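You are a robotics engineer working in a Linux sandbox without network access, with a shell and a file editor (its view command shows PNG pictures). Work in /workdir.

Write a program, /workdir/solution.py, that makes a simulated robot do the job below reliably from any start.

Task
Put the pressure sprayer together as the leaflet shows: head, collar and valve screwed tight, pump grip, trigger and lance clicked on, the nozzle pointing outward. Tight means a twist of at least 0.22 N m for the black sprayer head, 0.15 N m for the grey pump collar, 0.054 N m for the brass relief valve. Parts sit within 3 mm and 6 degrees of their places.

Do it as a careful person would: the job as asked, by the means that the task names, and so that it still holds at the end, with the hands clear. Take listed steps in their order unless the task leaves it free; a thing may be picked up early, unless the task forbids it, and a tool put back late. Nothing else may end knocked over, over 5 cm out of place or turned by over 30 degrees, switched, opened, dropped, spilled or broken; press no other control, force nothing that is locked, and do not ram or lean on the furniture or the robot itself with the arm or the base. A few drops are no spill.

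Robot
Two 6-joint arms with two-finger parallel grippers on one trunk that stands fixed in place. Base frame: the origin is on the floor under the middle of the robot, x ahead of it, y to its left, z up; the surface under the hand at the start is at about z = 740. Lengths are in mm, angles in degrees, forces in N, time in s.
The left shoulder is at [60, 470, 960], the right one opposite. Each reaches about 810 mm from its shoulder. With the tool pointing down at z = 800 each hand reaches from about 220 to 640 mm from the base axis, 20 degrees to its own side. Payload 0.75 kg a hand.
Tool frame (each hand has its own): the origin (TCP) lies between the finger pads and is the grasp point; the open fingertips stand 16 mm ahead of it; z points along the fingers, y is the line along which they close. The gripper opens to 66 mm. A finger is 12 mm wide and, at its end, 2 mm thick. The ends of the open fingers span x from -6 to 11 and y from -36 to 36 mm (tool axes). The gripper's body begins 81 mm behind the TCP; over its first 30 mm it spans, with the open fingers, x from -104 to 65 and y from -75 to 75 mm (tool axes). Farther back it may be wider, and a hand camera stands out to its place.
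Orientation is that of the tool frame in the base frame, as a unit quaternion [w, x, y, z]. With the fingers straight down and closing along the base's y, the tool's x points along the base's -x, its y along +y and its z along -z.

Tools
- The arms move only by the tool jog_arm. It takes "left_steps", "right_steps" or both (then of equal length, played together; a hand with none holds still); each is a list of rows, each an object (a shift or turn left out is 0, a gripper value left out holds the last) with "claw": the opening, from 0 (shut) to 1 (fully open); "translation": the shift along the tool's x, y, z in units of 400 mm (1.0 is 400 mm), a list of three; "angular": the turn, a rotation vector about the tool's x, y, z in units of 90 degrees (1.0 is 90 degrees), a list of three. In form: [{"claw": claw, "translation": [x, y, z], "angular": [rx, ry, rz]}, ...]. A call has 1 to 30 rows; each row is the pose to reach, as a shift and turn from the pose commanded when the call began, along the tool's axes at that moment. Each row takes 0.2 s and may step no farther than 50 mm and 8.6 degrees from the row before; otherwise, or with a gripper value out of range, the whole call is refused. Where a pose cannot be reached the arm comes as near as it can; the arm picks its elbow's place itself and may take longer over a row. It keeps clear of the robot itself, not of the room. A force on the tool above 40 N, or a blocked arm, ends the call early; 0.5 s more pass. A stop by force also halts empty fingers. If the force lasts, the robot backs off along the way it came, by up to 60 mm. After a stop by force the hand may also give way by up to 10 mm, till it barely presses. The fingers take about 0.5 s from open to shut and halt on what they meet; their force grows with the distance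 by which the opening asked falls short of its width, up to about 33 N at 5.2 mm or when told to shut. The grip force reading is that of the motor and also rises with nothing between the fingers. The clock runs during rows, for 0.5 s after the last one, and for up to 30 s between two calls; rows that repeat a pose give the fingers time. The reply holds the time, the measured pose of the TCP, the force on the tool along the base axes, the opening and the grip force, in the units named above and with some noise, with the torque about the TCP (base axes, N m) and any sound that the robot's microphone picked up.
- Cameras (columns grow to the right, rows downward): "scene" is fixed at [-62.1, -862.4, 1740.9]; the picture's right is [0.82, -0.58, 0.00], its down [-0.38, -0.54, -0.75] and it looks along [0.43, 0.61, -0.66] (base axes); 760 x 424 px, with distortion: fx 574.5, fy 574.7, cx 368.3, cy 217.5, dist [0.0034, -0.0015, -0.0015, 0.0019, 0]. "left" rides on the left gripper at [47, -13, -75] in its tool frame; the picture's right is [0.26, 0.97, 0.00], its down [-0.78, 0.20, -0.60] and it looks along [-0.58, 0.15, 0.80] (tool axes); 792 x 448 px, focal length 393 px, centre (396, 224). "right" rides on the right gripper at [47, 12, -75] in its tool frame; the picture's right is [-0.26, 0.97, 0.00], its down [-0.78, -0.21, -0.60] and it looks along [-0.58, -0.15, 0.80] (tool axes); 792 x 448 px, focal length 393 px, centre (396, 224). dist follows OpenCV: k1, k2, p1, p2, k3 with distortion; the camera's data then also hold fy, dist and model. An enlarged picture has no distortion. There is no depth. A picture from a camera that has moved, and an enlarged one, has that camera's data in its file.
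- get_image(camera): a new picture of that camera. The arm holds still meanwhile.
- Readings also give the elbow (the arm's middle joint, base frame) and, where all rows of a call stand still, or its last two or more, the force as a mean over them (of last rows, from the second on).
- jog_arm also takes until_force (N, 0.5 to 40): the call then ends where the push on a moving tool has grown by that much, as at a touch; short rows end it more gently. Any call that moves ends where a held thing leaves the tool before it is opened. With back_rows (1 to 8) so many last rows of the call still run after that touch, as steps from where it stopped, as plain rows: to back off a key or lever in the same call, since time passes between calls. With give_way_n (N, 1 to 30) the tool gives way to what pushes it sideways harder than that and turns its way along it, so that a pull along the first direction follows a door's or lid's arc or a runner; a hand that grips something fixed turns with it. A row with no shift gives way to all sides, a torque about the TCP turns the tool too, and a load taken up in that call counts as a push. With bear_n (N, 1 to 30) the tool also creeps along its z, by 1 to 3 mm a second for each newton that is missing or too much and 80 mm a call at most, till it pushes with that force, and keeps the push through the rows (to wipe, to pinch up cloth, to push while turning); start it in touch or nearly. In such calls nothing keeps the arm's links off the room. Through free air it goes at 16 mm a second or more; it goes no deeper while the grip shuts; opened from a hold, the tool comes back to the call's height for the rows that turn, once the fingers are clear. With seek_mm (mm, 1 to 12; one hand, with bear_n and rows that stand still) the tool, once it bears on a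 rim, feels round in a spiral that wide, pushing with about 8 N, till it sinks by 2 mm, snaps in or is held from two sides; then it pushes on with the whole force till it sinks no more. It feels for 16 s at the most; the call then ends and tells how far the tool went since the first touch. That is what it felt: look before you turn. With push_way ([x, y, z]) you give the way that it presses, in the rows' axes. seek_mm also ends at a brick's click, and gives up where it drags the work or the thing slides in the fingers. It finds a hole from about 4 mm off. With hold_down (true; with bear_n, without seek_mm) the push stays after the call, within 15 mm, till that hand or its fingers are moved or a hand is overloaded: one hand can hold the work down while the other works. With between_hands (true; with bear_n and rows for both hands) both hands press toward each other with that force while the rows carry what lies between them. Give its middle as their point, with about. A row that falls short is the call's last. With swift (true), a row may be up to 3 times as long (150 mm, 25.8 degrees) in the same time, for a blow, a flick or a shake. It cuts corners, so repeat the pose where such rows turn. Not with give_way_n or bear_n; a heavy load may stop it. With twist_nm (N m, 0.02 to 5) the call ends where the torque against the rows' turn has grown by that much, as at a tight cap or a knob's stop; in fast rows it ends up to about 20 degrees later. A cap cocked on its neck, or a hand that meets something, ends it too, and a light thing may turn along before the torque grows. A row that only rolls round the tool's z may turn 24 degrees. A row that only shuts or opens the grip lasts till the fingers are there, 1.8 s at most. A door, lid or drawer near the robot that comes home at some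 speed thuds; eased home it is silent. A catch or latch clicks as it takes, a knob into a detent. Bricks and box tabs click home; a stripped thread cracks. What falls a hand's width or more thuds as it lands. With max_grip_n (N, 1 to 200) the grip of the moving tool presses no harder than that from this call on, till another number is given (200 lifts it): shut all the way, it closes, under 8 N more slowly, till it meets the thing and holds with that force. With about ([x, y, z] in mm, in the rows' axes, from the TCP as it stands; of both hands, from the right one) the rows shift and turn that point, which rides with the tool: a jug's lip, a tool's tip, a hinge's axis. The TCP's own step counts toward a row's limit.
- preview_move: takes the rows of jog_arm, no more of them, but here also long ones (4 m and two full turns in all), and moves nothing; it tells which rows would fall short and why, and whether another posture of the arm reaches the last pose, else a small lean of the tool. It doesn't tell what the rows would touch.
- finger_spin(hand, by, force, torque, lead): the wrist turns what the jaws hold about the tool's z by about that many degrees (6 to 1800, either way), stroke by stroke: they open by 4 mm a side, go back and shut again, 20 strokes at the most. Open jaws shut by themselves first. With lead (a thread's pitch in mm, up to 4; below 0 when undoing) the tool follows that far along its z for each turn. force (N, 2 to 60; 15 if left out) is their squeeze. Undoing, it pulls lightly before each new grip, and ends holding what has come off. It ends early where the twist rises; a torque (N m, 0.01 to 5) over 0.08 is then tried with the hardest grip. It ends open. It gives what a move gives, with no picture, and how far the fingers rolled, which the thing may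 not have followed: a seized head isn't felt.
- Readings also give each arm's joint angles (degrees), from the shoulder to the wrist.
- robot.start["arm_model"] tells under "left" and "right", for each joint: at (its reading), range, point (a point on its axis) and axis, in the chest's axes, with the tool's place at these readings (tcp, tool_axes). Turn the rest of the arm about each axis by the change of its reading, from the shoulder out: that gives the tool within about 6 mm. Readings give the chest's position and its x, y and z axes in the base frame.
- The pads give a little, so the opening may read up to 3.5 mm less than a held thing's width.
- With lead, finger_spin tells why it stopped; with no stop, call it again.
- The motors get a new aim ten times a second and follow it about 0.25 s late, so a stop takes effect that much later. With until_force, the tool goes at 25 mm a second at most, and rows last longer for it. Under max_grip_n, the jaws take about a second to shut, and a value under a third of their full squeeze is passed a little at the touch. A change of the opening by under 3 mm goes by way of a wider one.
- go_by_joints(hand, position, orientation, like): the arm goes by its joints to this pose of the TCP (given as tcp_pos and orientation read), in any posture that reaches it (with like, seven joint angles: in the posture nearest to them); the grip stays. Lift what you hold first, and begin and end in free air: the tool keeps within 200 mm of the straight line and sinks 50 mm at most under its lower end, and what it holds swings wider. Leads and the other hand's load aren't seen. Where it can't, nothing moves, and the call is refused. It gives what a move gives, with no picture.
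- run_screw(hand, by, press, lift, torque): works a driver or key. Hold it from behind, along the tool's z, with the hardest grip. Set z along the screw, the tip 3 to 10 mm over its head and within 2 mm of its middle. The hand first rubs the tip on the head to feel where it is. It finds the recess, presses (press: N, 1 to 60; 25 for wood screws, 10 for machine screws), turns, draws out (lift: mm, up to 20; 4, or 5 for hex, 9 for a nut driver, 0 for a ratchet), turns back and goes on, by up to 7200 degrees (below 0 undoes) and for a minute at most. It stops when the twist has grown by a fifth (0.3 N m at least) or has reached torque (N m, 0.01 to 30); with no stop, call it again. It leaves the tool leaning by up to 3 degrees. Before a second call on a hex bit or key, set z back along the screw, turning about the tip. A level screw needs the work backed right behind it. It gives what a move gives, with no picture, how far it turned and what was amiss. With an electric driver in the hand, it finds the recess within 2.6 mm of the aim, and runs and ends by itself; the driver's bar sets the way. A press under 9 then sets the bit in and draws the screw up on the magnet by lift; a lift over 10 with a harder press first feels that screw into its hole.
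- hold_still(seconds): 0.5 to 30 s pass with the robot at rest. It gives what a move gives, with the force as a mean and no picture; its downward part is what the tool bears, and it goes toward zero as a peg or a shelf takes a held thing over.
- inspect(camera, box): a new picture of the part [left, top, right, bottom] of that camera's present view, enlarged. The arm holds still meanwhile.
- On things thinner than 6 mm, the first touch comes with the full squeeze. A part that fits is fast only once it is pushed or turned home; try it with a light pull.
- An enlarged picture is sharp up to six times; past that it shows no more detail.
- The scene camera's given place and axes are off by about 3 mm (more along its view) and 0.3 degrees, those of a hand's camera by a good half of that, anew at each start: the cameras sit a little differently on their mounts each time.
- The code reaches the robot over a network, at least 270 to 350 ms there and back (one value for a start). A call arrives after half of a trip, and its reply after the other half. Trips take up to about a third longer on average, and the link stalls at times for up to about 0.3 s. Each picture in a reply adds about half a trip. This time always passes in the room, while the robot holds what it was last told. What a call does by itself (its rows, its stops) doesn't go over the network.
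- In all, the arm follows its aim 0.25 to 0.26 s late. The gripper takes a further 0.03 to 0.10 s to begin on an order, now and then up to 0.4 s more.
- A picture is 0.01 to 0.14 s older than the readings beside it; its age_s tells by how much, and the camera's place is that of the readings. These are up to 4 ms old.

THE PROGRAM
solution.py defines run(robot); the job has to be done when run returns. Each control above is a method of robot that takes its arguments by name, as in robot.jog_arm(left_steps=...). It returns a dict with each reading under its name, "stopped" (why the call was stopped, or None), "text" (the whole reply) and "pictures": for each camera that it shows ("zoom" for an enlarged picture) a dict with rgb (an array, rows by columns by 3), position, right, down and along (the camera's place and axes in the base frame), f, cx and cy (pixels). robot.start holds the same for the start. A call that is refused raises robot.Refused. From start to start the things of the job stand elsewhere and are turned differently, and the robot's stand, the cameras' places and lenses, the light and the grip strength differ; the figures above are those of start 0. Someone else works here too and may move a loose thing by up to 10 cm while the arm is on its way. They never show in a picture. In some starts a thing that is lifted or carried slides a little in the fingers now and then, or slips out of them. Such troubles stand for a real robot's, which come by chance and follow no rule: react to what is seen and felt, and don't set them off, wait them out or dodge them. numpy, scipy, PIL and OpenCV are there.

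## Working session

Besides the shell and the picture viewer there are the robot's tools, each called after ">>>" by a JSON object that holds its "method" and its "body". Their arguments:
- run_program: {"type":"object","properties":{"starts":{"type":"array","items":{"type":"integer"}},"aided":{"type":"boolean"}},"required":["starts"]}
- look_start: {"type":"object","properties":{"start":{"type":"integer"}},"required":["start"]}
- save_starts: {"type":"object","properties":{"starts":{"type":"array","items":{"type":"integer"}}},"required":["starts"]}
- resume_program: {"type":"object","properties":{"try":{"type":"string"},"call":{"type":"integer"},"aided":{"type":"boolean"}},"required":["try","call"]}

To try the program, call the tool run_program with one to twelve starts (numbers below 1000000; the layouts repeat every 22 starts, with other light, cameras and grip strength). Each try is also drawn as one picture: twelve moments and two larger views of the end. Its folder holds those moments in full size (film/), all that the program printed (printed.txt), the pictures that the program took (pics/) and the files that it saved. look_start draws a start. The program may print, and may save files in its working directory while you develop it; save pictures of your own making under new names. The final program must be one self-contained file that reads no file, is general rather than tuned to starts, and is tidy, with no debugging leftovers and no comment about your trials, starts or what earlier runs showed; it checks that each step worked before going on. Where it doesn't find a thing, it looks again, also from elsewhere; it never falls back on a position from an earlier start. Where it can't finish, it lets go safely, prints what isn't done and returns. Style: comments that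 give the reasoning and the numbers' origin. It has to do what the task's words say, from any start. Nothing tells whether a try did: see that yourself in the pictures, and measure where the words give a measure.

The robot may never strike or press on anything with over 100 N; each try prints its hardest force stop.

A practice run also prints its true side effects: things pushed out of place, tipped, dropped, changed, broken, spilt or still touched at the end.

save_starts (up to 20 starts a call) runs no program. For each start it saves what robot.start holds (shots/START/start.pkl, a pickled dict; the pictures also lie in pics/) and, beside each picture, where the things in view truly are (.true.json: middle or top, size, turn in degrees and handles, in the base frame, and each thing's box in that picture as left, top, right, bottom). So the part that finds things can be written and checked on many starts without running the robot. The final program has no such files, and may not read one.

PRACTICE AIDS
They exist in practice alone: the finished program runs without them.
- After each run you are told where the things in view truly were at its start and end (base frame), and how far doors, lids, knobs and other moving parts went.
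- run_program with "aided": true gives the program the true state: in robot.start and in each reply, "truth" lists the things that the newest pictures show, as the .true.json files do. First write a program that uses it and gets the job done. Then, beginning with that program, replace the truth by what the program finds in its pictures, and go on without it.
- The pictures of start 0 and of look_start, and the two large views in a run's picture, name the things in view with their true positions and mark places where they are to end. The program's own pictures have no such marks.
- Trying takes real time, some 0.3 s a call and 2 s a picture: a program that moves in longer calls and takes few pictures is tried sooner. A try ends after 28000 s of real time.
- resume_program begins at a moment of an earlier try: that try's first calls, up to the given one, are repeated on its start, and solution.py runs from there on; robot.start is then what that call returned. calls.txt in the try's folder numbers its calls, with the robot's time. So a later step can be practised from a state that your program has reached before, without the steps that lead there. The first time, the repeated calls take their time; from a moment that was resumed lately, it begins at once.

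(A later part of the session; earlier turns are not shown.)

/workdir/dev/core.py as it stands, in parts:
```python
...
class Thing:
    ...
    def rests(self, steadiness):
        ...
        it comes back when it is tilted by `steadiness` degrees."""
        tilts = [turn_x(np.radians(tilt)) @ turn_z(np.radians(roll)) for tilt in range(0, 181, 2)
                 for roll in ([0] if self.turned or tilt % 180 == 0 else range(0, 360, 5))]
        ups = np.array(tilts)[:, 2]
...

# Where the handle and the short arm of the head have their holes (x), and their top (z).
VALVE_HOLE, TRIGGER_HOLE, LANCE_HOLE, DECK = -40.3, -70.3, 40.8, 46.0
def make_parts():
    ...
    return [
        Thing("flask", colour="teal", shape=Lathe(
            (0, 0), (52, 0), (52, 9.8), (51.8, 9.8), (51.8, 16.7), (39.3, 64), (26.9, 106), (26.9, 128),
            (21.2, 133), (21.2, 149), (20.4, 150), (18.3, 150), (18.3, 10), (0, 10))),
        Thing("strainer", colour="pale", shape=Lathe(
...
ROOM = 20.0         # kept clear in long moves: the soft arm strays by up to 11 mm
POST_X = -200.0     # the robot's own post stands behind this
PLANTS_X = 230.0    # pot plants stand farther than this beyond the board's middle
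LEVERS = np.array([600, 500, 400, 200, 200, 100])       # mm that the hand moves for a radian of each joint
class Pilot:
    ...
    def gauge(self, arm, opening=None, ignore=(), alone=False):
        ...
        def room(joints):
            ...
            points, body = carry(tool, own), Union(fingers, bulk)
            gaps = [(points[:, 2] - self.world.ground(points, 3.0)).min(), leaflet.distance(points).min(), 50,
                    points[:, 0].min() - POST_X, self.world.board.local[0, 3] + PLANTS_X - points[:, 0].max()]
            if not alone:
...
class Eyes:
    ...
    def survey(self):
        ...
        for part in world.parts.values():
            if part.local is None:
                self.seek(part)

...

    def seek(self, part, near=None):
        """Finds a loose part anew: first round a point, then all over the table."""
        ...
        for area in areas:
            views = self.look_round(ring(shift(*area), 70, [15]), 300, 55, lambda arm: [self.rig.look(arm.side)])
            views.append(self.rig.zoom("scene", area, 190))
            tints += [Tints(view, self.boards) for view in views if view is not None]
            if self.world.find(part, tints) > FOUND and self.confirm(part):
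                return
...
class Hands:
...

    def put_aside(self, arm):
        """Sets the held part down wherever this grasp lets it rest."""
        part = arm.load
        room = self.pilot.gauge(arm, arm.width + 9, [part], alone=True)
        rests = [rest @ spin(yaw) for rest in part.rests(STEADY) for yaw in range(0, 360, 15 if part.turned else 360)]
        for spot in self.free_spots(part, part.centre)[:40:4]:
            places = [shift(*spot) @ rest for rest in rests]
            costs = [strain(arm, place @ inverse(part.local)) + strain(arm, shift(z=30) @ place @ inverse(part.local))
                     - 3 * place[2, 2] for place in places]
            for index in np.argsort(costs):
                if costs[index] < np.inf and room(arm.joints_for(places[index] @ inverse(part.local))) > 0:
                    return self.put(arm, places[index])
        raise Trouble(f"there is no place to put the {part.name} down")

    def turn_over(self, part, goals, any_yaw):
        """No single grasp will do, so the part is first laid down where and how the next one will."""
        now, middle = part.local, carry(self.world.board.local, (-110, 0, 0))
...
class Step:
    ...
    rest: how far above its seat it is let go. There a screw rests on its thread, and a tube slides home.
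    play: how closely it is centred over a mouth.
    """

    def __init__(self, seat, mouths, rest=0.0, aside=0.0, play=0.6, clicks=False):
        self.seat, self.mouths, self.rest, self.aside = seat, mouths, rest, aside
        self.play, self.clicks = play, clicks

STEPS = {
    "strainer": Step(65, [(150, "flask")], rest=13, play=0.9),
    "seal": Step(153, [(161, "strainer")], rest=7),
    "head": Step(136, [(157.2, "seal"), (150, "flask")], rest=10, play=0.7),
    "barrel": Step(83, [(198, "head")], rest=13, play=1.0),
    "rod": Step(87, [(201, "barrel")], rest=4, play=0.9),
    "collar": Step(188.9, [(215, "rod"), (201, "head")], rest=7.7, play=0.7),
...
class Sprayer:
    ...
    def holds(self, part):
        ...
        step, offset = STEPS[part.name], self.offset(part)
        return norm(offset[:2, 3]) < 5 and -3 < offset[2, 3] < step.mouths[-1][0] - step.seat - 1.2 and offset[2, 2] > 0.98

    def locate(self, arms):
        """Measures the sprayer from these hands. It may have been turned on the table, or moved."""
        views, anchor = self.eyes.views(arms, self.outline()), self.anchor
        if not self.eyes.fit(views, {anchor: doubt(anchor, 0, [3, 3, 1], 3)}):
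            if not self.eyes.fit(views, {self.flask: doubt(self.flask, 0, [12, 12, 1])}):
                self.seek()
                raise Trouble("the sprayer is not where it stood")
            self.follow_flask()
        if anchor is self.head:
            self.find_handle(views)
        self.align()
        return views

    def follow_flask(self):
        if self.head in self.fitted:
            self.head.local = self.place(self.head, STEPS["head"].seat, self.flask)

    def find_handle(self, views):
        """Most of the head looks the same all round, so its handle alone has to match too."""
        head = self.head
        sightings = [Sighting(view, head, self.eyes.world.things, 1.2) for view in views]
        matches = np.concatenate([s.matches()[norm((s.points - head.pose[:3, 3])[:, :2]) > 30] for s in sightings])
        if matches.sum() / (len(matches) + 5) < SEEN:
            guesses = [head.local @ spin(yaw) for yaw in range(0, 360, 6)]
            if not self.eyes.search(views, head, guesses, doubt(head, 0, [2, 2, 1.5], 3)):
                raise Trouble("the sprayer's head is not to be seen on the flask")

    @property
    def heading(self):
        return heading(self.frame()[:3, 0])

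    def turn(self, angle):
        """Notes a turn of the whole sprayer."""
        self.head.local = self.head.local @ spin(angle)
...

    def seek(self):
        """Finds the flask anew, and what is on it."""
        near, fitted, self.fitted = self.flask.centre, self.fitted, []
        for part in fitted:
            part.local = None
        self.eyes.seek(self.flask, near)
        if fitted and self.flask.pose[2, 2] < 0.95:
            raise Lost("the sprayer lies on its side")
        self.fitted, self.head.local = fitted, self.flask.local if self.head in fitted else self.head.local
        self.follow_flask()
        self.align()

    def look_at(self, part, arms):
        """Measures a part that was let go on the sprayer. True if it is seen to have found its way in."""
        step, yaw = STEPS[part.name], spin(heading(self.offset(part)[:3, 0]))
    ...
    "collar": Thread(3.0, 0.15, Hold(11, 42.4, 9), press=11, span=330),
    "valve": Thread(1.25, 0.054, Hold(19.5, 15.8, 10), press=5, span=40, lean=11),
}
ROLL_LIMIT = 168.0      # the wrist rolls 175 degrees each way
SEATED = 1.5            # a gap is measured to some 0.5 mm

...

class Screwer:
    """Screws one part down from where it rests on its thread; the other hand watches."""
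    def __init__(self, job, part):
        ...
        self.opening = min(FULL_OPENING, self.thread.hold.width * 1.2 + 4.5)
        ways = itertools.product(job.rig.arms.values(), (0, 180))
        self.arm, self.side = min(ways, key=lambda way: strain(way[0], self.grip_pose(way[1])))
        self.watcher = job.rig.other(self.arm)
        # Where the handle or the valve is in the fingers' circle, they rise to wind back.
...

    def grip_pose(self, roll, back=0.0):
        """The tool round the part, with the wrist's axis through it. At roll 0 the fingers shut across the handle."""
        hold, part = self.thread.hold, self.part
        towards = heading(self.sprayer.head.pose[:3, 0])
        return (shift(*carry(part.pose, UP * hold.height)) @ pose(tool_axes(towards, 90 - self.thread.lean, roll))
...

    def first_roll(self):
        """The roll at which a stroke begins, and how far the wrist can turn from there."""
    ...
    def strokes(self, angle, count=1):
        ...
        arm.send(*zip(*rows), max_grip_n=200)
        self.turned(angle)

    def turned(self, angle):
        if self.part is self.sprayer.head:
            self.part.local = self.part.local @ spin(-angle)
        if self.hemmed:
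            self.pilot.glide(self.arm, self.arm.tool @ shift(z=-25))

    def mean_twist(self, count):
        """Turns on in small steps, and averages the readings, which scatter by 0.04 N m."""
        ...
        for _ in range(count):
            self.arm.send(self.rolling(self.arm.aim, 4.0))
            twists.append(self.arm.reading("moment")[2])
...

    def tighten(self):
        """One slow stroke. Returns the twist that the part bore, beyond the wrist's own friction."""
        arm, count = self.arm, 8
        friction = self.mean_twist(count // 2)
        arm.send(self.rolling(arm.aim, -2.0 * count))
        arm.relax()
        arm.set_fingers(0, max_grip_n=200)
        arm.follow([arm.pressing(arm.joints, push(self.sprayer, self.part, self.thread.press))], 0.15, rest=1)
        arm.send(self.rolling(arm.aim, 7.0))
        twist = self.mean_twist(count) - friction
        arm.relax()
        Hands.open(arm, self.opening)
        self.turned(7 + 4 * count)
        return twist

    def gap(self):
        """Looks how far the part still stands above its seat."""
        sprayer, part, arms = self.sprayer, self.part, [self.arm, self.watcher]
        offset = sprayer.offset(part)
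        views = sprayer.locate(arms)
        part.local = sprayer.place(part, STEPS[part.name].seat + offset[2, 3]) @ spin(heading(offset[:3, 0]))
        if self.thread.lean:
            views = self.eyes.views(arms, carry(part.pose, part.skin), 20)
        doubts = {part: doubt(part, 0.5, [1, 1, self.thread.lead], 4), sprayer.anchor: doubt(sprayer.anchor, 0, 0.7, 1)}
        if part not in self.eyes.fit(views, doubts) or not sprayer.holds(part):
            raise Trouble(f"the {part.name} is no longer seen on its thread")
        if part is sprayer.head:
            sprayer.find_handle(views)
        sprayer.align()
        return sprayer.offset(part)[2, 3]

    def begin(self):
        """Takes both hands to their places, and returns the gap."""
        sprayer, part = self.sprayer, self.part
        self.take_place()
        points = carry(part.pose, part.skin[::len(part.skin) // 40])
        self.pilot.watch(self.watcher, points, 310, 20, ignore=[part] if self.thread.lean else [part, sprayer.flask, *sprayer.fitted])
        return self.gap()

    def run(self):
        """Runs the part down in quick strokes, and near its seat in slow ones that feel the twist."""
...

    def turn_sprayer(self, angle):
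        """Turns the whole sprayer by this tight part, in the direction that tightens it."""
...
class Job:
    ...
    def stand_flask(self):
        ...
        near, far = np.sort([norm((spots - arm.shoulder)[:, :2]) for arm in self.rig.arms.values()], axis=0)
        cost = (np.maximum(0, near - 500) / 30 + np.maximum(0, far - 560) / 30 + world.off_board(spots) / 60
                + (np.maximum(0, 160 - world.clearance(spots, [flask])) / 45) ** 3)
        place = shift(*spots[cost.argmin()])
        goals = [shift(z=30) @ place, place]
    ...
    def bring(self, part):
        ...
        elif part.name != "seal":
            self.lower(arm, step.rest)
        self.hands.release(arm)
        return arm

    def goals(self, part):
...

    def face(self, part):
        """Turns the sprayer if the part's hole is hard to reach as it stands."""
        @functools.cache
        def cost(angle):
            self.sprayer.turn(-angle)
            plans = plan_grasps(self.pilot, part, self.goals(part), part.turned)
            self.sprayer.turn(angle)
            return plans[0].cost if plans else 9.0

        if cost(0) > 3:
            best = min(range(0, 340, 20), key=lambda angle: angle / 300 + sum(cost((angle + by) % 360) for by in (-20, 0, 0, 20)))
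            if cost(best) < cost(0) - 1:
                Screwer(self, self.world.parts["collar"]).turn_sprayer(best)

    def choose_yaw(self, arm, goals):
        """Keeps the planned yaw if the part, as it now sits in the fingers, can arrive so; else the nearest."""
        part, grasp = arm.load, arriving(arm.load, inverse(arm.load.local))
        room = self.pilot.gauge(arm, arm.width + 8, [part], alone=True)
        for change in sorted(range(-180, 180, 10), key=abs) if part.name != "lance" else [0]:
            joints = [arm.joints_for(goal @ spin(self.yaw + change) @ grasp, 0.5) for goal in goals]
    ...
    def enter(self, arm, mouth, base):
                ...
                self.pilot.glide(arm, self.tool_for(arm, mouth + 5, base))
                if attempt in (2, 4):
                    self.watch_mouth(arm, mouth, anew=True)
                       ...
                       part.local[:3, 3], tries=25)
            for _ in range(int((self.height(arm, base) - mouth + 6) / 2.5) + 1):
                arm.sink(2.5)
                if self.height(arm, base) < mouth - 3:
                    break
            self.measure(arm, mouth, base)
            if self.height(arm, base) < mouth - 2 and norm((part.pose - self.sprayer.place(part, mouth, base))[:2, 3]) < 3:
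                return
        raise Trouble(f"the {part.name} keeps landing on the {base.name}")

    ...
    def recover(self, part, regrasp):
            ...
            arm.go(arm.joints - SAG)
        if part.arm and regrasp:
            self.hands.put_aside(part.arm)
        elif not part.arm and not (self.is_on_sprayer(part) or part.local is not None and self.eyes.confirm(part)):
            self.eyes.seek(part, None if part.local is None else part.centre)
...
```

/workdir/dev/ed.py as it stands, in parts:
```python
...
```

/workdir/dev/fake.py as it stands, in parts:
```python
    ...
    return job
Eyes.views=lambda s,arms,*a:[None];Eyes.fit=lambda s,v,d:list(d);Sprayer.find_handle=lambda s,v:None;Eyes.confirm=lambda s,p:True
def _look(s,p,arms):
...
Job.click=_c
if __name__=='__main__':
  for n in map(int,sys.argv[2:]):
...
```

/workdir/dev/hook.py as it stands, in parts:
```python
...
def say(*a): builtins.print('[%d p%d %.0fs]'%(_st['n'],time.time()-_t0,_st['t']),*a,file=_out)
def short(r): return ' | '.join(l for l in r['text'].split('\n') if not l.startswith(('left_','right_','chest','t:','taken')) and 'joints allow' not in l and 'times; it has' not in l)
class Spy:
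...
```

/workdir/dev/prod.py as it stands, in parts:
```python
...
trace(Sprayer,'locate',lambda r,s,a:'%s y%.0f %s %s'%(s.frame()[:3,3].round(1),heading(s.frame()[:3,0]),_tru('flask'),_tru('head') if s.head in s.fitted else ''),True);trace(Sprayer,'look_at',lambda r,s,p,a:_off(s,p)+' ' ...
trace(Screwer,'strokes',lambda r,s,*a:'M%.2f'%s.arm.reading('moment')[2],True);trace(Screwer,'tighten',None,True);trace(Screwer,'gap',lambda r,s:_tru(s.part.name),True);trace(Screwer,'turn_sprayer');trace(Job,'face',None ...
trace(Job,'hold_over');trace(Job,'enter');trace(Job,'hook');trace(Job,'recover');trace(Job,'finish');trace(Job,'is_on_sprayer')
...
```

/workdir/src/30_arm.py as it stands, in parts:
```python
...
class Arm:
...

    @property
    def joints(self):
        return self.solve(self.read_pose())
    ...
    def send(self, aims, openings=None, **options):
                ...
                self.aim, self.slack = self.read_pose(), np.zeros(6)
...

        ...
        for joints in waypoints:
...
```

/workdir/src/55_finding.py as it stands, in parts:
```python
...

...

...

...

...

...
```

```bash
cd /workdir && cat > /tmp/e.py <<'E'
from ed import *
sub('60',("""POST_X = -200.0     # the robot's own post stands behind this
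""","""TRUNK = Union(block((-500, 170), (-650, 650), (0, 832)),        # the plate that carries both arms
              block((-500, -200), (-650, 650), (0, 2000)))      # the post behind them
"""),("""                    points[:, 0].min() - POST_X, self""","""                    TRUNK.distance(points).min() - 12, self"""))
sub('30',("""                raise Trouble(f"the {self.side} arm was {reply['stopped']}")
""","""                raise Trouble(f"the {self.side} arm was {reply['stopped']}")
            if "out of reach" in reply["text"]:     # the call ended at some row, so the aim is unknown
                self.aim = self.read_pose()
                self.go(self.joints - SAG)
                raise Trouble(f"the {self.side} arm fell short of a pose")
"""))
swap('55',"    def guesses(self, part, tints):","    def try_pose(",'''    def guesses(self, part, tints):
        """For each patch of the part's colour, the likeliest ways for it to stand or lie there; the best first."""
        known = [thing for thing in self.things if thing is not part and thing.radius < 150]
        heights = np.arange(TABLE_Z + 2, TABLE_Z + 2 * part.radius + 20, CELL)
        cells = np.stack(np.meshgrid(*map(np.arange, GRID_CELLS), 0, indexing="ij"), -1) * CELL + np.r_[GRID_CORNER, 0]
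        backdrop = self.on_table if part.colour == "pale" else None     # the wall and the leaflet are pale too
        votes = vote(tints, part.colour, heights, known, backdrop) * self.on_table(cells)
        heat = cv2.GaussianBlur((votes ** 3).sum(2), (0, 0), part.radius / CELL / 4)
        inside, around = part.probes()
        reach = np.linspace(-1, 1, 13) * (part.radius / 2.5 + 6)
        patches = []
        for _ in range(4):
            cell, found = np.array(np.unravel_index(heat.argmax(), heat.shape)), []
            cv2.circle(heat, cell[::-1].tolist(), int(part.radius / CELL / 2 + 4), 0, -1)
            spots = np.array(list(itertools.product(reach, reach, [0]))) + np.r_[GRID_CORNER + cell * CELL, 0]
            spots[:, 2] = self.ground(spots)
            for rest in part.rests(4 if part.turned else 14):
                means = []
                for probes in (inside, around):
                    index = ((spots[:, None] + carry(rest, probes) - np.r_[GRID_CORNER, heights[0]]) / CELL).round()
                    means.append(votes.take(np.ravel_multi_index(index.astype(int).T, votes.shape, "clip")).mean(0))
                merit = means[0] - 0.7 * means[1]
                found.append((merit.max() * (1.25 if rest[2, 2] > 0.99 else 1), shift(*spots[merit.argmax()]) @ rest))
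            patches.append(sorted(found, key=lambda guess: -guess[0])[:8])
        patches.sort(key=lambda found: -found[0][0])
        return [[frame for merit, frame in found if merit > max(0.6 * found[0][0], 0.02)] for found in patches]

''')
swap('55',"        if best[0] < FOUND:","        part.local = best[1] if",'''        for guesses in self.guesses(part, tints) if best[0] < FOUND else []:
            for rank, guess in enumerate(guesses):
                quality = self.try_pose(part, guess, views) - 0.004 * rank
                if quality > best[0]:
                    best = quality, part.local
                if rank == 0 and quality > FOUND + 0.15 and part.local[2, 2] > 0.99 and part.turned:
                    break
            if best[0] > FOUND + 0.1:
                break
''')
sub('55',("\n\nFOUND = 0.33\n",""),("CELL = 4.0\n","FOUND = 0.33    # in whole pictures a part matches by 0.4 to 0.7, another thing by under 0.3\nCELL = 4.0\n"))
E
./py /tmp/e.py && ./build dev/prod.py && tail -5 src/55_finding.py | cat -A | tail -4 | cut -c1-50; cat > /tmp/a.py <<'E'
import sys;sys.argv=['x','h'+sys.argv[1]]+sys.argv[1:]
src=open('/workdir/dev/fake.py').read();exec(src[:src.index("if __name__")])
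for n in map(int,sys.argv[2:]):
    job=make(n);W=job.world;sp=job.sprayer;job.stand_flask()
    sp.head.local=sp.place(sp.head,136)
    for k in 'head strainer seal barrel rod collar grip'.split():W.parts[k].local=sp.place(W.parts[k],STEPS[k].seat);sp.add(W.parts[k])
    builtins.print('layout',n,sp.frame()[:2,3].round(),[W.parts[k].centre[:2].round() for k in('valve','trigger','lance')])
    rows={k:[] for k in('screwL','screwR','valve','trigger','lance')}
    for h in range(-180,180,20):
        sp.turn(h-sp.heading)
        for k in('valve','trigger','lance'):
            p=W.parts[k];pl=_pg(job.pilot,p,job.goals(p),p.turned);rows[k].append('%s%2d %.1f'%(pl[0].arm.side[0],round(np.degrees(np.arcsin(-pl[0].grasp[2,2]))),pl[0].cost) if pl else '   -   ')
        v=W.parts['valve'];keep=v.local;v.local=sp.place(v,175);S=Screwer(job,v)
        for a in job.rig.arms.values():
            c=min(max(strain(a,S.grip_pose(r+d,b)) for d in(-20,20) for b in(0,35)) for r in(0,180));rows['screw'+a.side[0].upper()].append('    %.1f'%c if c<99 else '   -   ')
        v.local=keep
    builtins.print('       ',' '.join('%7d'%h for h in range(-180,180,20)))
    for k in rows:builtins.print('%7s'%k,' '.join(rows[k]))
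E
(./py /tmp/a.py 0 9 > /tmp/o1 &  ./py /tmp/a.py 17 6 > /tmp/o2; wait); cat /tmp/o1 /tmp/o2
```

```text
        part.local = best[1] if best[0] > FOUND el
        return best[0]$
$
$
layout 0 [306.  42.] [array([ 519., -231.]), array([ 418., -300.]), array([ 581., -323.])]
           -180    -160    -140    -120    -100     -80     -60     -40     -20       0      20      40      60      80     100     120     140     160
 screwL     0.0     0.1     0.2     0.1     0.0     0.0     0.0     0.0     0.0     0.1     0.2     0.1     0.0    -       -       -       -        1.7
 screwR    -       -       -       -       -       -       -       -       -        0.1     0.0     0.0     0.0     0.0     0.0     0.1     0.6    -   
  valve r60 1.4 r40 2.3 r30 5.8    -       -    r50 3.3 r45 1.9 r60 0.9 r70 0.8 r70 0.7 r70 0.7 r70 0.7 r70 0.7 r70 0.7 r70 0.7 r70 0.7 r70 0.8 r60 0.9
trigger r70 1.1 r50 1.7 r40 2.2 r45 3.5 r45 2.5 r50 1.8 r60 1.3 r70 1.0 r80 0.9 r80 0.7 r80 0.6 r80 0.6 r80 0.6 r80 0.6 r80 0.6 r80 0.7 r80 0.8 r70 0.9
  lance r70 1.0 r70 1.0 r70 1.0 r70 0.9 r70 0.9 r70 1.0 r70 1.0 r70 1.6    -       -       -       -       -       -       -       -       -    r80 2.6
layout 9 [305. -30.] [array([ 686., -164.]), array([693., -97.]), array([ 580., -385.])]
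           -180    -160    -140    -120    -100     -80     -60     -40     -20       0      20      40      60      80     100     120     140     160
 screwL    -       -        0.1     0.1     0.0     0.0     0.0     0.0     0.0     0.1     0.7    -       -       -       -       -       -       -   
 screwR     0.4    -       -       -       -       -        0.5     0.1     0.2     0.1     0.0     0.0     0.0     0.0     0.0     0.1     0.2     0.1
  valve r50 1.4 r50 1.5 r35 2.4 r30 4.8 r35 2.4 r50 1.5 r50 1.4 r50 1.3 r50 1.3 r50 1.3 r50 1.2 r50 1.2 r50 1.3 r50 1.2 r50 1.3 r50 1.3 r50 1.3 r50 1.3
trigger r40 2.7 r40 2.7 r40 2.7 r40 2.8 r40 2.7 r40 2.7 r40 2.7 r40 2.6 r40 2.5 r40 2.5 r40 2.6 r40 2.6 r40 2.8 r40 2.6 r40 2.5 r40 2.5 r40 2.5 r40 2.5
  lance r70 1.1 r70 1.0 r70 1.0 r70 1.0 r70 1.0 r70 1.0 r70 1.0 r70 1.1 r70 1.2 r90 1.5 r90 1.6 r90 1.9 r90 2.1 r90 2.0 r90 1.6 r90 1.5 r70 1.2 r70 1.1
layout 17 [340.  70.] [array([432., -22.]), array([ 472., -141.]), array([ 630., -235.])]
           -180    -160    -140    -120    -100     -80     -60     -40     -20       0      20      40      60      80     100     120     140     160
 screwL     0.0     0.1     0.1     0.1     0.0     0.0     0.0     0.0     0.0     0.1     0.2     0.1     0.0     0.5    -       -       -        1.5
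 screwR    -       -       -       -       -       -       -       -       -       -        0.2     0.0     0.0     0.0     0.0    -       -       -   
  valve r35 2.9 r30 4.8    -       -       -       -    r45 3.1 r50 1.9 r60 1.3 r70 0.9 r70 0.9 r70 0.9 r70 0.9 r70 0.9 r60 1.5 r60 1.6 r60 1.7 r50 1.8
trigger r50 1.5 r35 2.2 r30 4.0    -    r35 3.7 r45 2.3 r50 1.5 r60 1.2 r70 0.8 r70 0.7 r80 0.6 r80 0.6 r80 0.6 r80 0.6 r80 0.6 r70 0.7 r70 0.8 r60 1.2
  lance r45 3.7 r70 1.3 r70 1.3 r70 1.2 r70 1.2 r70 1.3 r70 1.7 r45 4.4    -       -       -       -       -       -       -       -       -       -   
layout 6 [290. -80.] [array([ 510., -103.]), array([374.,  27.]), array([ 580., -285.])]
           -180    -160    -140    -120    -100     -80     -60     -40     -20       0      20      40      60      80     100     120     140     160
 screwL    -       -       -        0.3     0.0     0.0     0.0     0.0     0.0    -       -       -       -       -       -       -       -       -   
 screwR     0.0     0.0     0.0     0.0     0.0     0.0     0.0     0.1     0.2     0.1     0.0     0.0     0.0     0.0     0.0     0.1     0.2     0.1
  valve r70 0.9 r70 1.0 r70 1.1 r90 1.2 r60 1.1 r70 1.0 r70 0.9 r70 0.9 r70 0.8 r70 0.7 r70 0.7 r70 0.7 r70 0.7 r70 0.7 r70 0.7 r70 0.7 r70 0.8 r70 0.9
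trigger l60 1.3 l70 0.8 l70 1.5 l70 1.2 l70 0.8 l70 0.8 l80 0.6 l80 0.6 l80 0.6 l70 0.8 l70 0.9 l60 1.2 r60 1.4 r60 1.2 r60 1.2 r60 1.3 r60 1.5 l45 1.8
  lance r70 1.0 r70 1.0 r70 1.0 r70 1.0 r70 1.0 r70 1.0 r70 1.1 r70 1.1 r70 1.2 r70 1.4 r90 1.5 r90 1.5 r90 1.5 r90 1.5 r90 1.5 r70 1.3 r70 1.2 r70 1.1
```

```bash
cd /workdir && cat > /tmp/e.py <<'E'
from ed import *
sub('80',("""    play: how closely it is centred over a mouth.
""","""    play: how closely it is centred over a mouth.
    depth: how far it has to sink there before it can't be sitting on a chamfer.
"""),("play=0.6, clicks=False):","play=0.6, depth=3.0, clicks=False):"),("self.play, self.clicks = play, clicks","self.play, self.depth, self.clicks = play, depth, clicks"),
("rest=13, play=0.9)","rest=13, play=0.9, depth=8)"),("rest=13, play=1.0)","rest=13, play=1.0, depth=8)"),("rest=4, play=0.9)","rest=4, play=0.7, depth=8)"),
("step.seat - 1.2 and offset[2, 2] > 0.98","step.seat - step.depth + 1.8 and offset[2, 2] > 0.98"))
swap('80',"    def locate(self, arms):","    @property\n    def heading",'''    def locate(self, arms):
        """Measures the sprayer from these hands. It may have been turned on the table, or moved."""
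        views, flask = self.eyes.views(arms, self.outline()), self.flask
        self.stand(self.frame()[:3, 3])
        if self.anchor is flask:
            seen = any(self.eyes.fit(views, {flask: doubt(flask, 0, [mm, mm, 0.7])}) for mm in (3, 12))
        elif not (seen := self.find_head(views, 0.7)) and self.eyes.fit(views, {flask: doubt(flask, 0, [12, 12, 0.7])}):
            self.stand(flask.pose[:3, 3])
            seen = self.find_head(views, 0.7)
        if not seen:
            self.seek()
            raise Trouble("the sprayer is not where it stood")
        self.align()
        return views

    def stand(self, spot):
        """Notes that the sprayer stands on the table here. Its cone alone would let the height drift."""
        foot = shift(*spot[:2], self.eyes.world.ground(spot))
        self.anchor.local = foot @ spin(self.heading) @ shift(z=STEPS["head"].seat * (self.anchor is self.head))
        self.align()

    def find_head(self, views, height_doubt):
        """Most of the head looks the same all round, so its handle alone has to match too."""
        head = self.head
        doubts = doubt(head, 0, [3, 3, height_doubt], 3)
        if self.eyes.fit(views, {head: doubts}):
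            sightings = [Sighting(view, head, self.eyes.world.things, 1.2) for view in views]
            matches = np.concatenate([s.matches()[norm((s.points - head.pose[:3, 3])[:, :2]) > 30] for s in sightings])
            if matches.sum() / (len(matches) + 5) > SEEN:
                return True
        return self.eyes.search(views, head, [head.local @ spin(yaw) for yaw in range(0, 360, 6)], doubts)

''')
swap('80',"    def seek(self):","    def look_at(",'''    def seek(self):
        """Finds the flask anew by its body, as the neck may be covered."""
        near, poses = self.flask.centre, {part: part.local for part in [self.flask, *self.fitted]}
        body = Thing("flask", Lathe(*FLASK_BODY, (0, FLASK_BODY[-1][1])), self.flask.colour)
        try:
            self.eyes.seek(body, near, instead_of=poses)
        finally:
            for part, part.local in poses.items():
                pass
        if body.pose[2, 2] < 0.95:
            raise Lost("the sprayer lies on its side")
        self.stand(body.pose[:3, 3])

''')
E
sed -n 1,5p /dev/null; grep -n "known\b" src/*.py | head; grep -n "self.things\|world.things" src/*.py | cut -c1-150
```

```text
src/30_arm.py:170:        """One move by the robot's own planner. It leaves the commanded pose exactly known."""
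src/30_arm.py:190:            if "out of reach" in reply["text"]:     # the call ended at some row, so the aim is unknown
src/40_camera.py:211:    """Turns and lifts the common frame so that most of these points come to their known heights."""
src/55_finding.py:58:def vote(tints, colour, heights, known=(), backdrop=None):
src/55_finding.py:63:        for thing in known:
src/55_finding.py:145:        known = [thing for thing in self.things if thing is not part and thing.radius < 150]
src/55_finding.py:149:        votes = vote(tints, part.colour, heights, known, backdrop) * self.on_table(cells)
src/75_hands.py:37:            across = np.hypot(0.7, 1.5 * norm(part.pose[:2, :3].T))     # it rests, so its height is known best
src/90_job.py:245:        """If the part was last known near its seat, both hands look for it there."""
src/50_fitting.py:90:        self.things = [thing for thing in things if thing not in doubts] + self.movers
src/50_fitting.py:113:        return [Sighting(view, thing, self.things, reach) for view in self.views for thing in self.movers]
src/55_finding.py:114:        skins = [carry(thing.pose, thing.skin[::5]) for thing in self.things if thing not in ignore and thing.radius < 150]
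src/55_finding.py:145:        known = [thing for thing in self.things if thing is not part and thing.radius < 150]
src/55_finding.py:173:        views = best_views(views, part, self.things, 5)
src/55_finding.py:180:        return Fit(views, doubts, self.things).quality[part]
src/60_pilot.py:28:        things = [thing for thing in self.world.things if thing not in ignore and thing is not load and thing.radius < 150]
src/60_pilot.py:159:        blockers = Union(other.body(other.joints, other.width), *[Placed(thing.shape, thing.pose) for thing in self.world.things
src/70_eyes.py:66:        quality = Fit(views, doubts, self.world.things).quality
src/70_eyes.py:76:            sightings = [Sighting(view, thing, self.world.things, 12.0) for view in views]
src/70_eyes.py:81:            quality = Fit(views, {thing: doubts}, self.world.things).quality[thing]
src/80_sprayer.py:101:        sightings = [Sighting(view, head, self.eyes.world.things, 1.2) for view in views]
```

```bash
cd /workdir && ./py - <<'E'
s=open('/tmp/e.py').read();s=s[:s.index("swap('80',\"    def seek(self)")]
exec(s)
swap('80',"    def seek(self):","    def look_at(",'''    def seek(self):
        """Looks round the sprayer's last place for the flask's body; its neck may be covered."""
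        body = Thing("flask", Lathe(*FLASK_BODY, (0, 133)), self.flask.colour)
        poses = {part: part.local for part in [self.flask, *self.fitted]}
        tints = self.eyes.scan(ring(self.frame(), 100, [20, 150]), 380, 35, poses)
        for part in poses:
            part.local = None
        self.eyes.world.find(body, tints)
        for part, local in poses.items():
            part.local = local
        if body.local is not None and body.local[2, 2] > 0.95:
            self.stand(body.local[:3, 3])
        elif body.local is not None and self.fitted:
            raise Lost("the sprayer lies on its side")

''')
sub('25',("""shape=Lathe(
            (0, 0), (52, 0), (52, 9.8), (51.8, 9.8), (51.8, 16.7), (39.3, 64), (26.9, 106), (26.9, 128),
            (21.2, 133), (21.2, 149), (20.4, 150), (18.3, 150), (18.3, 10), (0, 10))),""","""shape=Lathe(*FLASK_BODY, (21.2, 149), (20.4, 150), (18.3, 150), (18.3, 10), (0, 10))),"""),
("# Where the handle and the short arm","FLASK_BODY = (0, 0), (52, 0), (52, 9.8), (51.8, 9.8), (51.8, 16.7), (39.3, 64), (26.9, 106), (26.9, 128), (21.2, 133)\n# Where the handle and the short arm"))
sub('70',("""            views = self.look_round(ring(shift(*area), 70, [15]), 300, 55, lambda arm: [self.rig.look(arm.side)])
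            views.append(self.rig.zoom("scene", area, 190))
            tints += [Tints(view, self.boards) for view in views if view is not None]
""","""            tints += self.scan(ring(shift(*area), 70, [15]), 300, 55)
"""),("    def seek(self, part, near=None):",'''    def scan(self, points, distance, elevation, ignore=()):
        """The colours in wide pictures of the table round these points."""
        views = self.look_round(points, distance, elevation, lambda arm: [self.rig.look(arm.side)], ignore)
        views.append(self.rig.zoom("scene", points.mean(0), 190))
        return [Tints(view, self.boards) for view in views if view is not None]

    def seek(self, part, near=None):'''),
("""            if part.local is None:
                self.seek(part)""","""            if part.local is None and world.find(part, tints) <= FOUND:
                self.seek(part)"""))
sub('85',("press=5, span=40, lean=11)","press=8, span=40, lean=11)"),
("SEATED = 1.5            # a gap is measured to some 0.5 mm","SEATED = 2.5            # a gap is measured to about 1 mm"),
("""        ways = itertools.product(job.rig.arms.values(), (0, 180))
        self.arm, self.side = min(ways, key=lambda way: strain(way[0], self.grip_pose(way[1])))
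""","""        _, self.arm, self.side = best_screwing(self.sprayer, part, job.rig.arms.values())
"""),
("class Screwer:",'''def screwing_pose(sprayer, part, frame, roll, back):
    """The tool round the part, with the wrist's axis through it. At roll 0 the fingers shut across the handle."""
    thread, towards = THREADS[part.name], heading(sprayer.head.pose[:3, 0])
    return (shift(*carry(frame, UP * thread.hold.height)) @ pose(tool_axes(towards, 90 - thread.lean, roll))
            @ shift(z=-thread.hold.depth - back))


def best_screwing(sprayer, part, arms):
    """The least strain with which the part can be screwed as the sprayer stands, and the arm and roll for it."""
    seat = sprayer.place(part, STEPS[part.name].seat)
    ways = [(sum(min(9, strain(arm, screwing_pose(sprayer, part, seat, roll + by, back))) for by, back in ((-20, 40), (20, 0))), arm, roll)
            for arm in arms for roll in (0, 180)]
    return min(ways, key=lambda way: way[0])


class Screwer:'''))
swap('85',"    def grip_pose(self","    def first_roll",'''    def grip_pose(self, roll, back=0.0):
        return screwing_pose(self.sprayer, self.part, self.part.pose, roll, back)

''')
swap('85',"    def tighten(self):","    def turn_sprayer",'''    def tighten(self):
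        """One slow stroke. Returns the twist that the part bore, beyond the wrist's own friction."""
        arm, count = self.arm, 4 if self.thread.twist > 0.1 else 10
        friction = self.mean_twist(count // 2, 12)
        arm.send(self.rolling(arm.aim, -12))
        arm.relax()
        arm.set_fingers(0, max_grip_n=200)
        arm.follow([arm.pressing(arm.joints, push(self.sprayer, self.part, self.thread.press))], 0.15, rest=1)
        arm.send(self.rolling(arm.aim, 10))
        twist = self.mean_twist(count, 25) - friction
        arm.relax()
        Hands.open(arm, self.opening)
        self.turned(35)
        return twist

    def look(self):
        """Follows the sprayer, which walks a little with each stroke. Returns the part's height over its seat."""
        sprayer, part, arms = self.sprayer, self.part, [self.arm, self.watcher]
        if part is sprayer.head:
            if not sprayer.find_head(self.eyes.views(arms, sprayer.outline()), 2.0):
                raise Trouble("the head is no longer seen on its thread")
            sprayer.stand(part.pose[:3, 3])
            return self.gap
        gap, views = self.gap, sprayer.locate(arms)
        part.local = sprayer.place(part, STEPS[part.name].seat + gap)
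        if self.thread.lean:
            views = self.eyes.views(arms, carry(part.pose, part.skin), 20)
        # The fingers hide the valve's foot, so there the height is left to the count of turns.
        doubts = {part: doubt(part, 0.5, [1, 1, 0 if self.thread.lean else 2]), sprayer.head: doubt(sprayer.head, 0, 0.7, 1)}
        if part not in self.eyes.fit(views, doubts) or not sprayer.holds(part):
            raise Trouble(f"the {part.name} is no longer seen on its thread")
        sprayer.align()
        return self.gap

    @property
    def gap(self):
        return self.sprayer.offset(self.part)[2, 3]

    def begin(self):
        """Takes both hands to their places, and returns the gap."""
        sprayer = self.sprayer
        self.take_place()
        points = carry(sprayer.head.pose, sprayer.head.skin[::len(sprayer.head.skin) // 40])
        self.pilot.watch(self.watcher, points, 300, 20, ignore=[self.part, sprayer.flask, *sprayer.fitted])
        return self.look()

    def run_down(self, angle):
        """Quick strokes; short ones go four at a time."""
        while angle > 20:
            span = self.take_place()
            count = min(round(angle / span), 4) if self.thread.lean else 1
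            self.strokes(min(span, angle + 20), count)
            angle -= span * count
            self.look()

    def run(self):
        """Runs the part down by what its gap calls for and then feels the twist, until that is high enough."""
        thread, name = self.thread, self.part.name
        gap = self.begin()
        angle, twists = 360 * gap / thread.lead, [0.0]
        for _ in range(9):
            self.run_down(angle)
            if self.gap > max(SEATED, gap - 0.5 * thread.lead * angle / 360):
                raise Trouble(f"the {name} doesn't go down its thread")
            self.take_place()
            twists.append(self.tighten())
            gap = self.look()
            # A twist just over the mark may be noise, unless it comes twice.
            if twists[-1] > thread.twist + 0.12 or min(twists[-2:]) > thread.twist < 0.85 * np.mean(twists[-2:]):
                break
            angle = 0 if twists[-1] > 0.8 * thread.twist else max(100, 360 * gap / thread.lead)
        else:
            raise Trouble(f"the {name} doesn't get tight")
        self.pilot.back_off(self.arm)
        if thread.lean and not self.sprayer.look_at(self.part, [self.watcher, self.arm]):
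            raise Trouble(f"the {name} is no longer seen on its thread")

''')
sub('85',("""    def mean_twist(self, count):""","""    def mean_twist(self, count, angle):"""),("self.rolling(self.arm.aim, 4.0)","self.rolling(self.arm.aim, angle / count)"),
("""        self.turned(angle)

    def turned(self, angle):
        if self.part is self.sprayer.head:
            self.part.local = self.part.local @ spin(-angle)
""","""        self.turned(angle * count)

    def turned(self, angle):
        descent = np.clip(self.gap, 0, self.thread.lead * angle / 360)
        self.part.local = self.part.local @ spin(-angle) @ shift(z=-descent)
"""),("            self.gap()\n","            self.look()\n"))
swap('90',"    def face(self, part):","    def choose_yaw",'''    def face(self, part):
        """Turns the sprayer if the part's hole is hard to reach as it stands, or would be after a small turn."""
        @functools.cache
        def cost(angle):
            self.sprayer.turn(-angle)
            plans = plan_grasps(self.pilot, part, self.goals(part), part.turned)
            screwing = best_screwing(self.sprayer, part, self.rig.arms.values())[0] if part.name in THREADS else 0
            self.sprayer.turn(angle)
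            return min(9, plans[0].cost + screwing) if plans else 9

        def cost_round(angle):
            return np.mean([cost((angle + by) % 360) for by in (-20, 0, 0, 20)])

        if cost_round(0) > 1.8:
            best = min(range(0, 340, 20), key=lambda angle: cost_round(angle) + angle / 1000)
            if cost_round(best) < cost_round(0) - 0.6:
                Screwer(self, self.world.parts["collar"]).turn_sprayer(best)

''')
sub('90',("if attempt in (2, 4):","if attempt % 2 and (attempt > 1 or step.depth > 3):"),
("""            for _ in range(int((self.height(arm, base) - mouth + 6) / 2.5) + 1):
                arm.sink(2.5)
                if self.height(arm, base) < mouth - 3:
                    break
            self.measure(arm, mouth, base)
            if self.height(arm, base) < mouth - 2 and norm((part.pose - self.sprayer.place(part, mouth, base))[:2, 3]) < 3:
                return
""","""            goal = mouth - step.depth
            for _ in range(int((self.height(arm, base) - goal + 3) / 2.5) + 1):
                arm.sink(2.5)
                if self.height(arm, base) < goal:
                    break
            self.measure(arm, mouth, base)
            if self.height(arm, base) < goal + 1 and norm((part.pose - self.sprayer.place(part, mouth, base))[:2, 3]) < 3:
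                return
"""),
("""            self.lower(arm, step.rest)
""","""            self.lower(arm, step.rest)
            if not sprayer.holds(part):
                raise Trouble(f"the {part.name} has left its way in")
"""),
("""        if part.arm and regrasp:
            self.hands.put_aside(part.arm)
        elif not part.arm and not (""","""        if part.arm and part is not sprayer.flask:
            self.pilot.watch(self.rig.other(part.arm), sprayer.outline(), 330, ignore=[sprayer.flask, *sprayer.fitted])
            sprayer.locate([self.rig.other(part.arm), part.arm])
        if part.arm and regrasp:
            self.hands.put_aside(part.arm)
        elif not part.arm and not ("""))
swap('75',"    def put_aside(self, arm):","    def turn_over",'''    def put_aside(self, arm):
        """Sets the held part down in a way that this grasp allows: steadily if it can be, else on its foot."""
        part = arm.load
        room = self.pilot.gauge(arm, arm.width + 9, [part], alone=True)
        turns = [spin(yaw) for yaw in range(0, 360, 15)]
        steady = [rest @ each for rest in part.rests(STEADY) for each in (turns if part.turned else turns[:1])]
        for rests, spot in itertools.product((steady, turns), self.free_spots(part, part.centre)[:40:4]):
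            places = [shift(*spot) @ rest for rest in rests]
            costs = [strain(arm, place @ inverse(part.local)) + strain(arm, shift(z=30) @ place @ inverse(part.local))
                     - 3 * place[2, 2] for place in places]
            for index in np.argsort(costs):
                if costs[index] < np.inf and room(arm.joints_for(places[index] @ inverse(part.local))) > 0:
                    return self.put(arm, places[index])
        raise Trouble(f"there is no place to put the {part.name} down")

''')
sub('dev/prod.py',("trace(Screwer,'gap',","trace(Screwer,'look',"),("trace(Job,'face',None,True)","trace(Job,'face',lambda r,s,p:'y%.0f'%s.sprayer.heading,True);trace(Sprayer,'seek')"))
sub('dev/hook.py',("and 'joints allow' not in l","and 'stops so far' not in l and 'joints allow' not in l"))
sub('dev/fake.py',("Sprayer.find_handle=lambda s,v:None","Sprayer.find_head=lambda s,v,d:True"))
sub('dev/g.sh',("'gap|","'look\\(|"),("s/gap\\(\\)","s/look\\(\\)"))
E
./build dev/prod.py; cat > dev/t_lying.py <<'E'
import sys;sys.argv=['x','l'+sys.argv[1]]+sys.argv[1:]
src=open('/workdir/dev/fake.py').read();exec(src[:src.index("if __name__")])
rng=np.random.default_rng(int(sys.argv[2]))
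for name in sys.argv[4:]:
  res=[]
  for k in range(int(sys.argv[3])):
    n=int(rng.integers(22));job=make(n);W=job.world;sp=job.sprayer;names=list(W.parts);p=W.parts[name]
    if name!='flask':
        sp.flask.local=shift(W.board.local[0,3]-260,rng.uniform(-80,60),740)
        for m in names[1:names.index(name)]:W.parts[m].local=sp.place(W.parts[m],STEPS[m].seat)@spin(rng.uniform(0,360));sp.add(W.parts[m])
    rests=p.rests(10);tilts=sorted({round(r[2,2],1) for r in rests}-{1.0});t=tilts[k%len(tilts)];rests=[r for r in rests if round(r[2,2],1)==t]
    spots=job.hands.free_spots(p,blend(p.pose,sp.flask.pose,rng.uniform(0,1))[:3,3]+np.r_[rng.normal(0,60,2),0]);p.local=shift(*spots[0])@rests[rng.integers(len(rests))]
    d='%s t%.0f h%.0f'%(p.centre[:2].round(),angle_between(p.pose[:3,2],UP),heading(p.pose[:3,2]));say('CASE',name,n,d);t0=time.process_time();n0=_st['t']
    try:job.stand_flask() if name=='flask' else job.bring(p);res.append('ok%d(%.0f)'%(angle_between([0,(1-t*t)**.5,t],UP),time.process_time()-t0))
    except Trouble as e:res.append('\n   FAIL %d %s %s (%.0f)\n'%(n,d,e,time.process_time()-t0))
  builtins.print(name,*res,flush=True)
E
(timeout 550 ./py dev/t_lying.py 1 6 rod lance barrel seal > /tmp/o1 & timeout 550 ./py dev/t_lying.py 2 6 strainer grip trigger valve collar > /tmp/o2; wait); cat /tmp/o1 /tmp/o2 | grep -v '^ *$'
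```

```text
rod ok90(5) ok90(4) ok90(7) 
   FAIL 20 [577. 100.] t92 h-0 no grasp reaches the rod where it lies (3)
 ok90(6) ok90(3)
lance ok107(7) ok90(20) 
   FAIL 14 [ 461. -278.] t52 h90 no grasp reaches the lance where it lies (41)
 ok107(11) ok90(14) 
   FAIL 6 [ 310. -230.] t52 h-135 no grasp reaches the lance where it lies (43)
barrel 
   FAIL 21 [390. 400.] t180 h-90 no grasp reaches the barrel where it lies (5)
 ok90(30) 
   FAIL 18 [522.  33.] t180 h-90 no grasp reaches the barrel where it lies (4)
 ok90(3) 
   FAIL 0 [551.  92.] t180 h-90 no grasp reaches the barrel where it lies (4)
 ok90(4)
seal 
   FAIL 0 [491.  92.] t180 h-90 no grasp reaches the seal where it lies (1)
   FAIL 5 [360. 140.] t90 h-165 no grasp reaches the seal where it lies (2)
   FAIL 10 [430. 160.] t180 h-90 no grasp reaches the seal where it lies (1)
   FAIL 8 [432.  -6.] t90 h-0 no grasp reaches the seal where it lies (1)
   FAIL 6 [580. 220.] t180 h-90 no grasp reaches the seal where it lies (0)
   FAIL 11 [430. 160.] t90 h180 no grasp reaches the seal where it lies (2)
strainer ok180(17) ok90(19) ok180(9) ok90(4) ok180(11) ok90(4)
grip 
   FAIL 2 [ 460. -300.] t180 h-90 no grasp reaches the grip where it lies (6)
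 ok90(2) ok59(6) 
   FAIL 10 [430. 130.] t180 h-90 no grasp reaches the grip where it lies (8)
 ok90(3) ok59(3)
trigger ok180(6) ok90(35) ok180(12) ok90(29) ok180(13) ok90(45)
valve ok180(18) ok90(48) ok180(14) 
   FAIL 20 [427.  40.] t90 h-165 there is no free way for the left arm (54)
 ok180(11) ok90(10)
collar 
   FAIL 7 [442.   0.] t180 h-90 no grasp reaches the collar where it lies (0)
 ok90(6) 
   FAIL 21 [ 390. -200.] t180 h-90 no grasp reaches the collar where it lies (0)
   FAIL 16 [610. -30.] t90 h60 no grasp reaches the collar where it lies (0)
   FAIL 19 [ 314. -196.] t180 h-90 no grasp reaches the collar where it lies (0)
 ok90(2)
```

```bash
cd /workdir && ./py - <<'E'
from ed import *
sub('25',("""        tilts = [turn_x(np.radians(tilt)) @ turn_z(np.radians(roll)) for tilt in range(0, 181, 2)
""","""        most = 90 if self.name == "seal" else 180       # the seal is alike on both sides
        tilts = [turn_x(np.radians(tilt)) @ turn_z(np.radians(roll)) for tilt in range(0, most + 1, 2)
"""))
sub('60',("""            gaps = [(points[:, 2] - self.world.ground(points, 3.0)).min(), leaflet""","""            # The fingertips may just brush the table, or they could not take a lying rod.
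            gaps = [(points[:, 2] - self.world.ground(points, 3.0)).min() + 1.5, leaflet"""))
sub('90',("+ world.off_board(spots) / 60\n","+ world.off_board(spots) / 60\n                + np.clip(spots[:, 1], 0, 40) / 50      # the right hand has the higher work\n"))
E
./build dev/prod.py; (timeout 560 ./py dev/fake.py a 0 1 2 3 4 5 6 7 8 9 10 > /tmp/o1 & timeout 560 ./py dev/fake.py b 11 12 13 14 15 16 17 18 19 20 21 > /tmp/o2; wait); cat /tmp/o1 /tmp/o2; grep -h -E "LAYOUT|turn_sprayer\(" /tmp/fakea/out.txt /tmp/fakeb/out.txt | awk '{printf "%s ",($4=="LAYOUT")?"|"$5:$4}'
```

```text
0 t1852 cpu27 [306.  32.] ['valve: the valve is not home', 'the valve would not go on in 6 attempts']
1 t1846 cpu32 [290.  30.] ['valve: the valve is not home', 'the valve would not go on in 6 attempts']
2 t1869 cpu32 [290.  80.] ['valve: the valve is not home', 'the valve would not go on in 6 attempts']
3 t1860 cpu29 [290. -30.] ['valve: the valve is not home', 'the valve would not go on in 6 attempts']
4 t1885 cpu40 [305. -30.] ['valve: the valve is not home', 'the valve would not go on in 6 attempts']
5 t1840 cpu36 [340.  70.] ['valve: the valve is not home', 'the valve would not go on in 6 attempts']
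6 t1912 cpu39 [290. -80.] ['valve: the valve is not home', 'the valve would not go on in 6 attempts']
7 t1886 cpu33 [272. -20.] ['valve: the valve is not home', 'the valve would not go on in 6 attempts']
8 t1892 cpu50 [307. -36.] ['valve: the valve is not home', 'the valve would not go on in 6 attempts']
9 t1867 cpu29 [305. -30.] ['valve: the valve is not home', 'the valve would not go on in 6 attempts']
10 t1888 cpu30 [305. -30.] ['valve: the valve is not home', 'the valve would not go on in 6 attempts']
11 t1856 cpu27 [290. -40.] ['valve: the valve is not home', 'the valve would not go on in 6 attempts']
12 t1889 cpu36 [308. -29.] ['valve: the valve is not home', 'the valve would not go on in 6 attempts']
13 t1888 cpu34 [290. -40.] ['valve: the valve is not home', 'the valve would not go on in 6 attempts']
14 t1861 cpu32 [291. -38.] ['valve: the valve is not home', 'the valve would not go on in 6 attempts']
15 t1878 cpu36 [280. -47.] ['valve: the valve is not home', 'the valve would not go on in 6 attempts']
16 t1880 cpu33 [305. -30.] ['valve: the valve is not home', 'the valve would not go on in 6 attempts']
17 t1863 cpu32 [340.  70.] ['valve: the valve is not home', 'the valve would not go on in 6 attempts']
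18 t1895 cpu32 [292.  43.] ['valve: the valve is not home', 'the valve would not go on in 6 attempts']
19 t1871 cpu32 [294.  14.] ['valve: the valve is not home', 'the valve would not go on in 6 attempts']
20 t1884 cpu66 [302. -30.] ['valve: the valve is not home', 'the valve would not go on in 6 attempts']
21 t1877 cpu34 [340.  20.] ['valve: the valve is not home', 'the valve would not go on in 6 attempts']
|0 |1 |2 |3 |4 |5 |6 |7 |8 .turn_sprayer(140) |9 |10 |11 |12 |13 |14 |15 |16 |17 |18 |19 |20 .turn_sprayer(260) |21 
```

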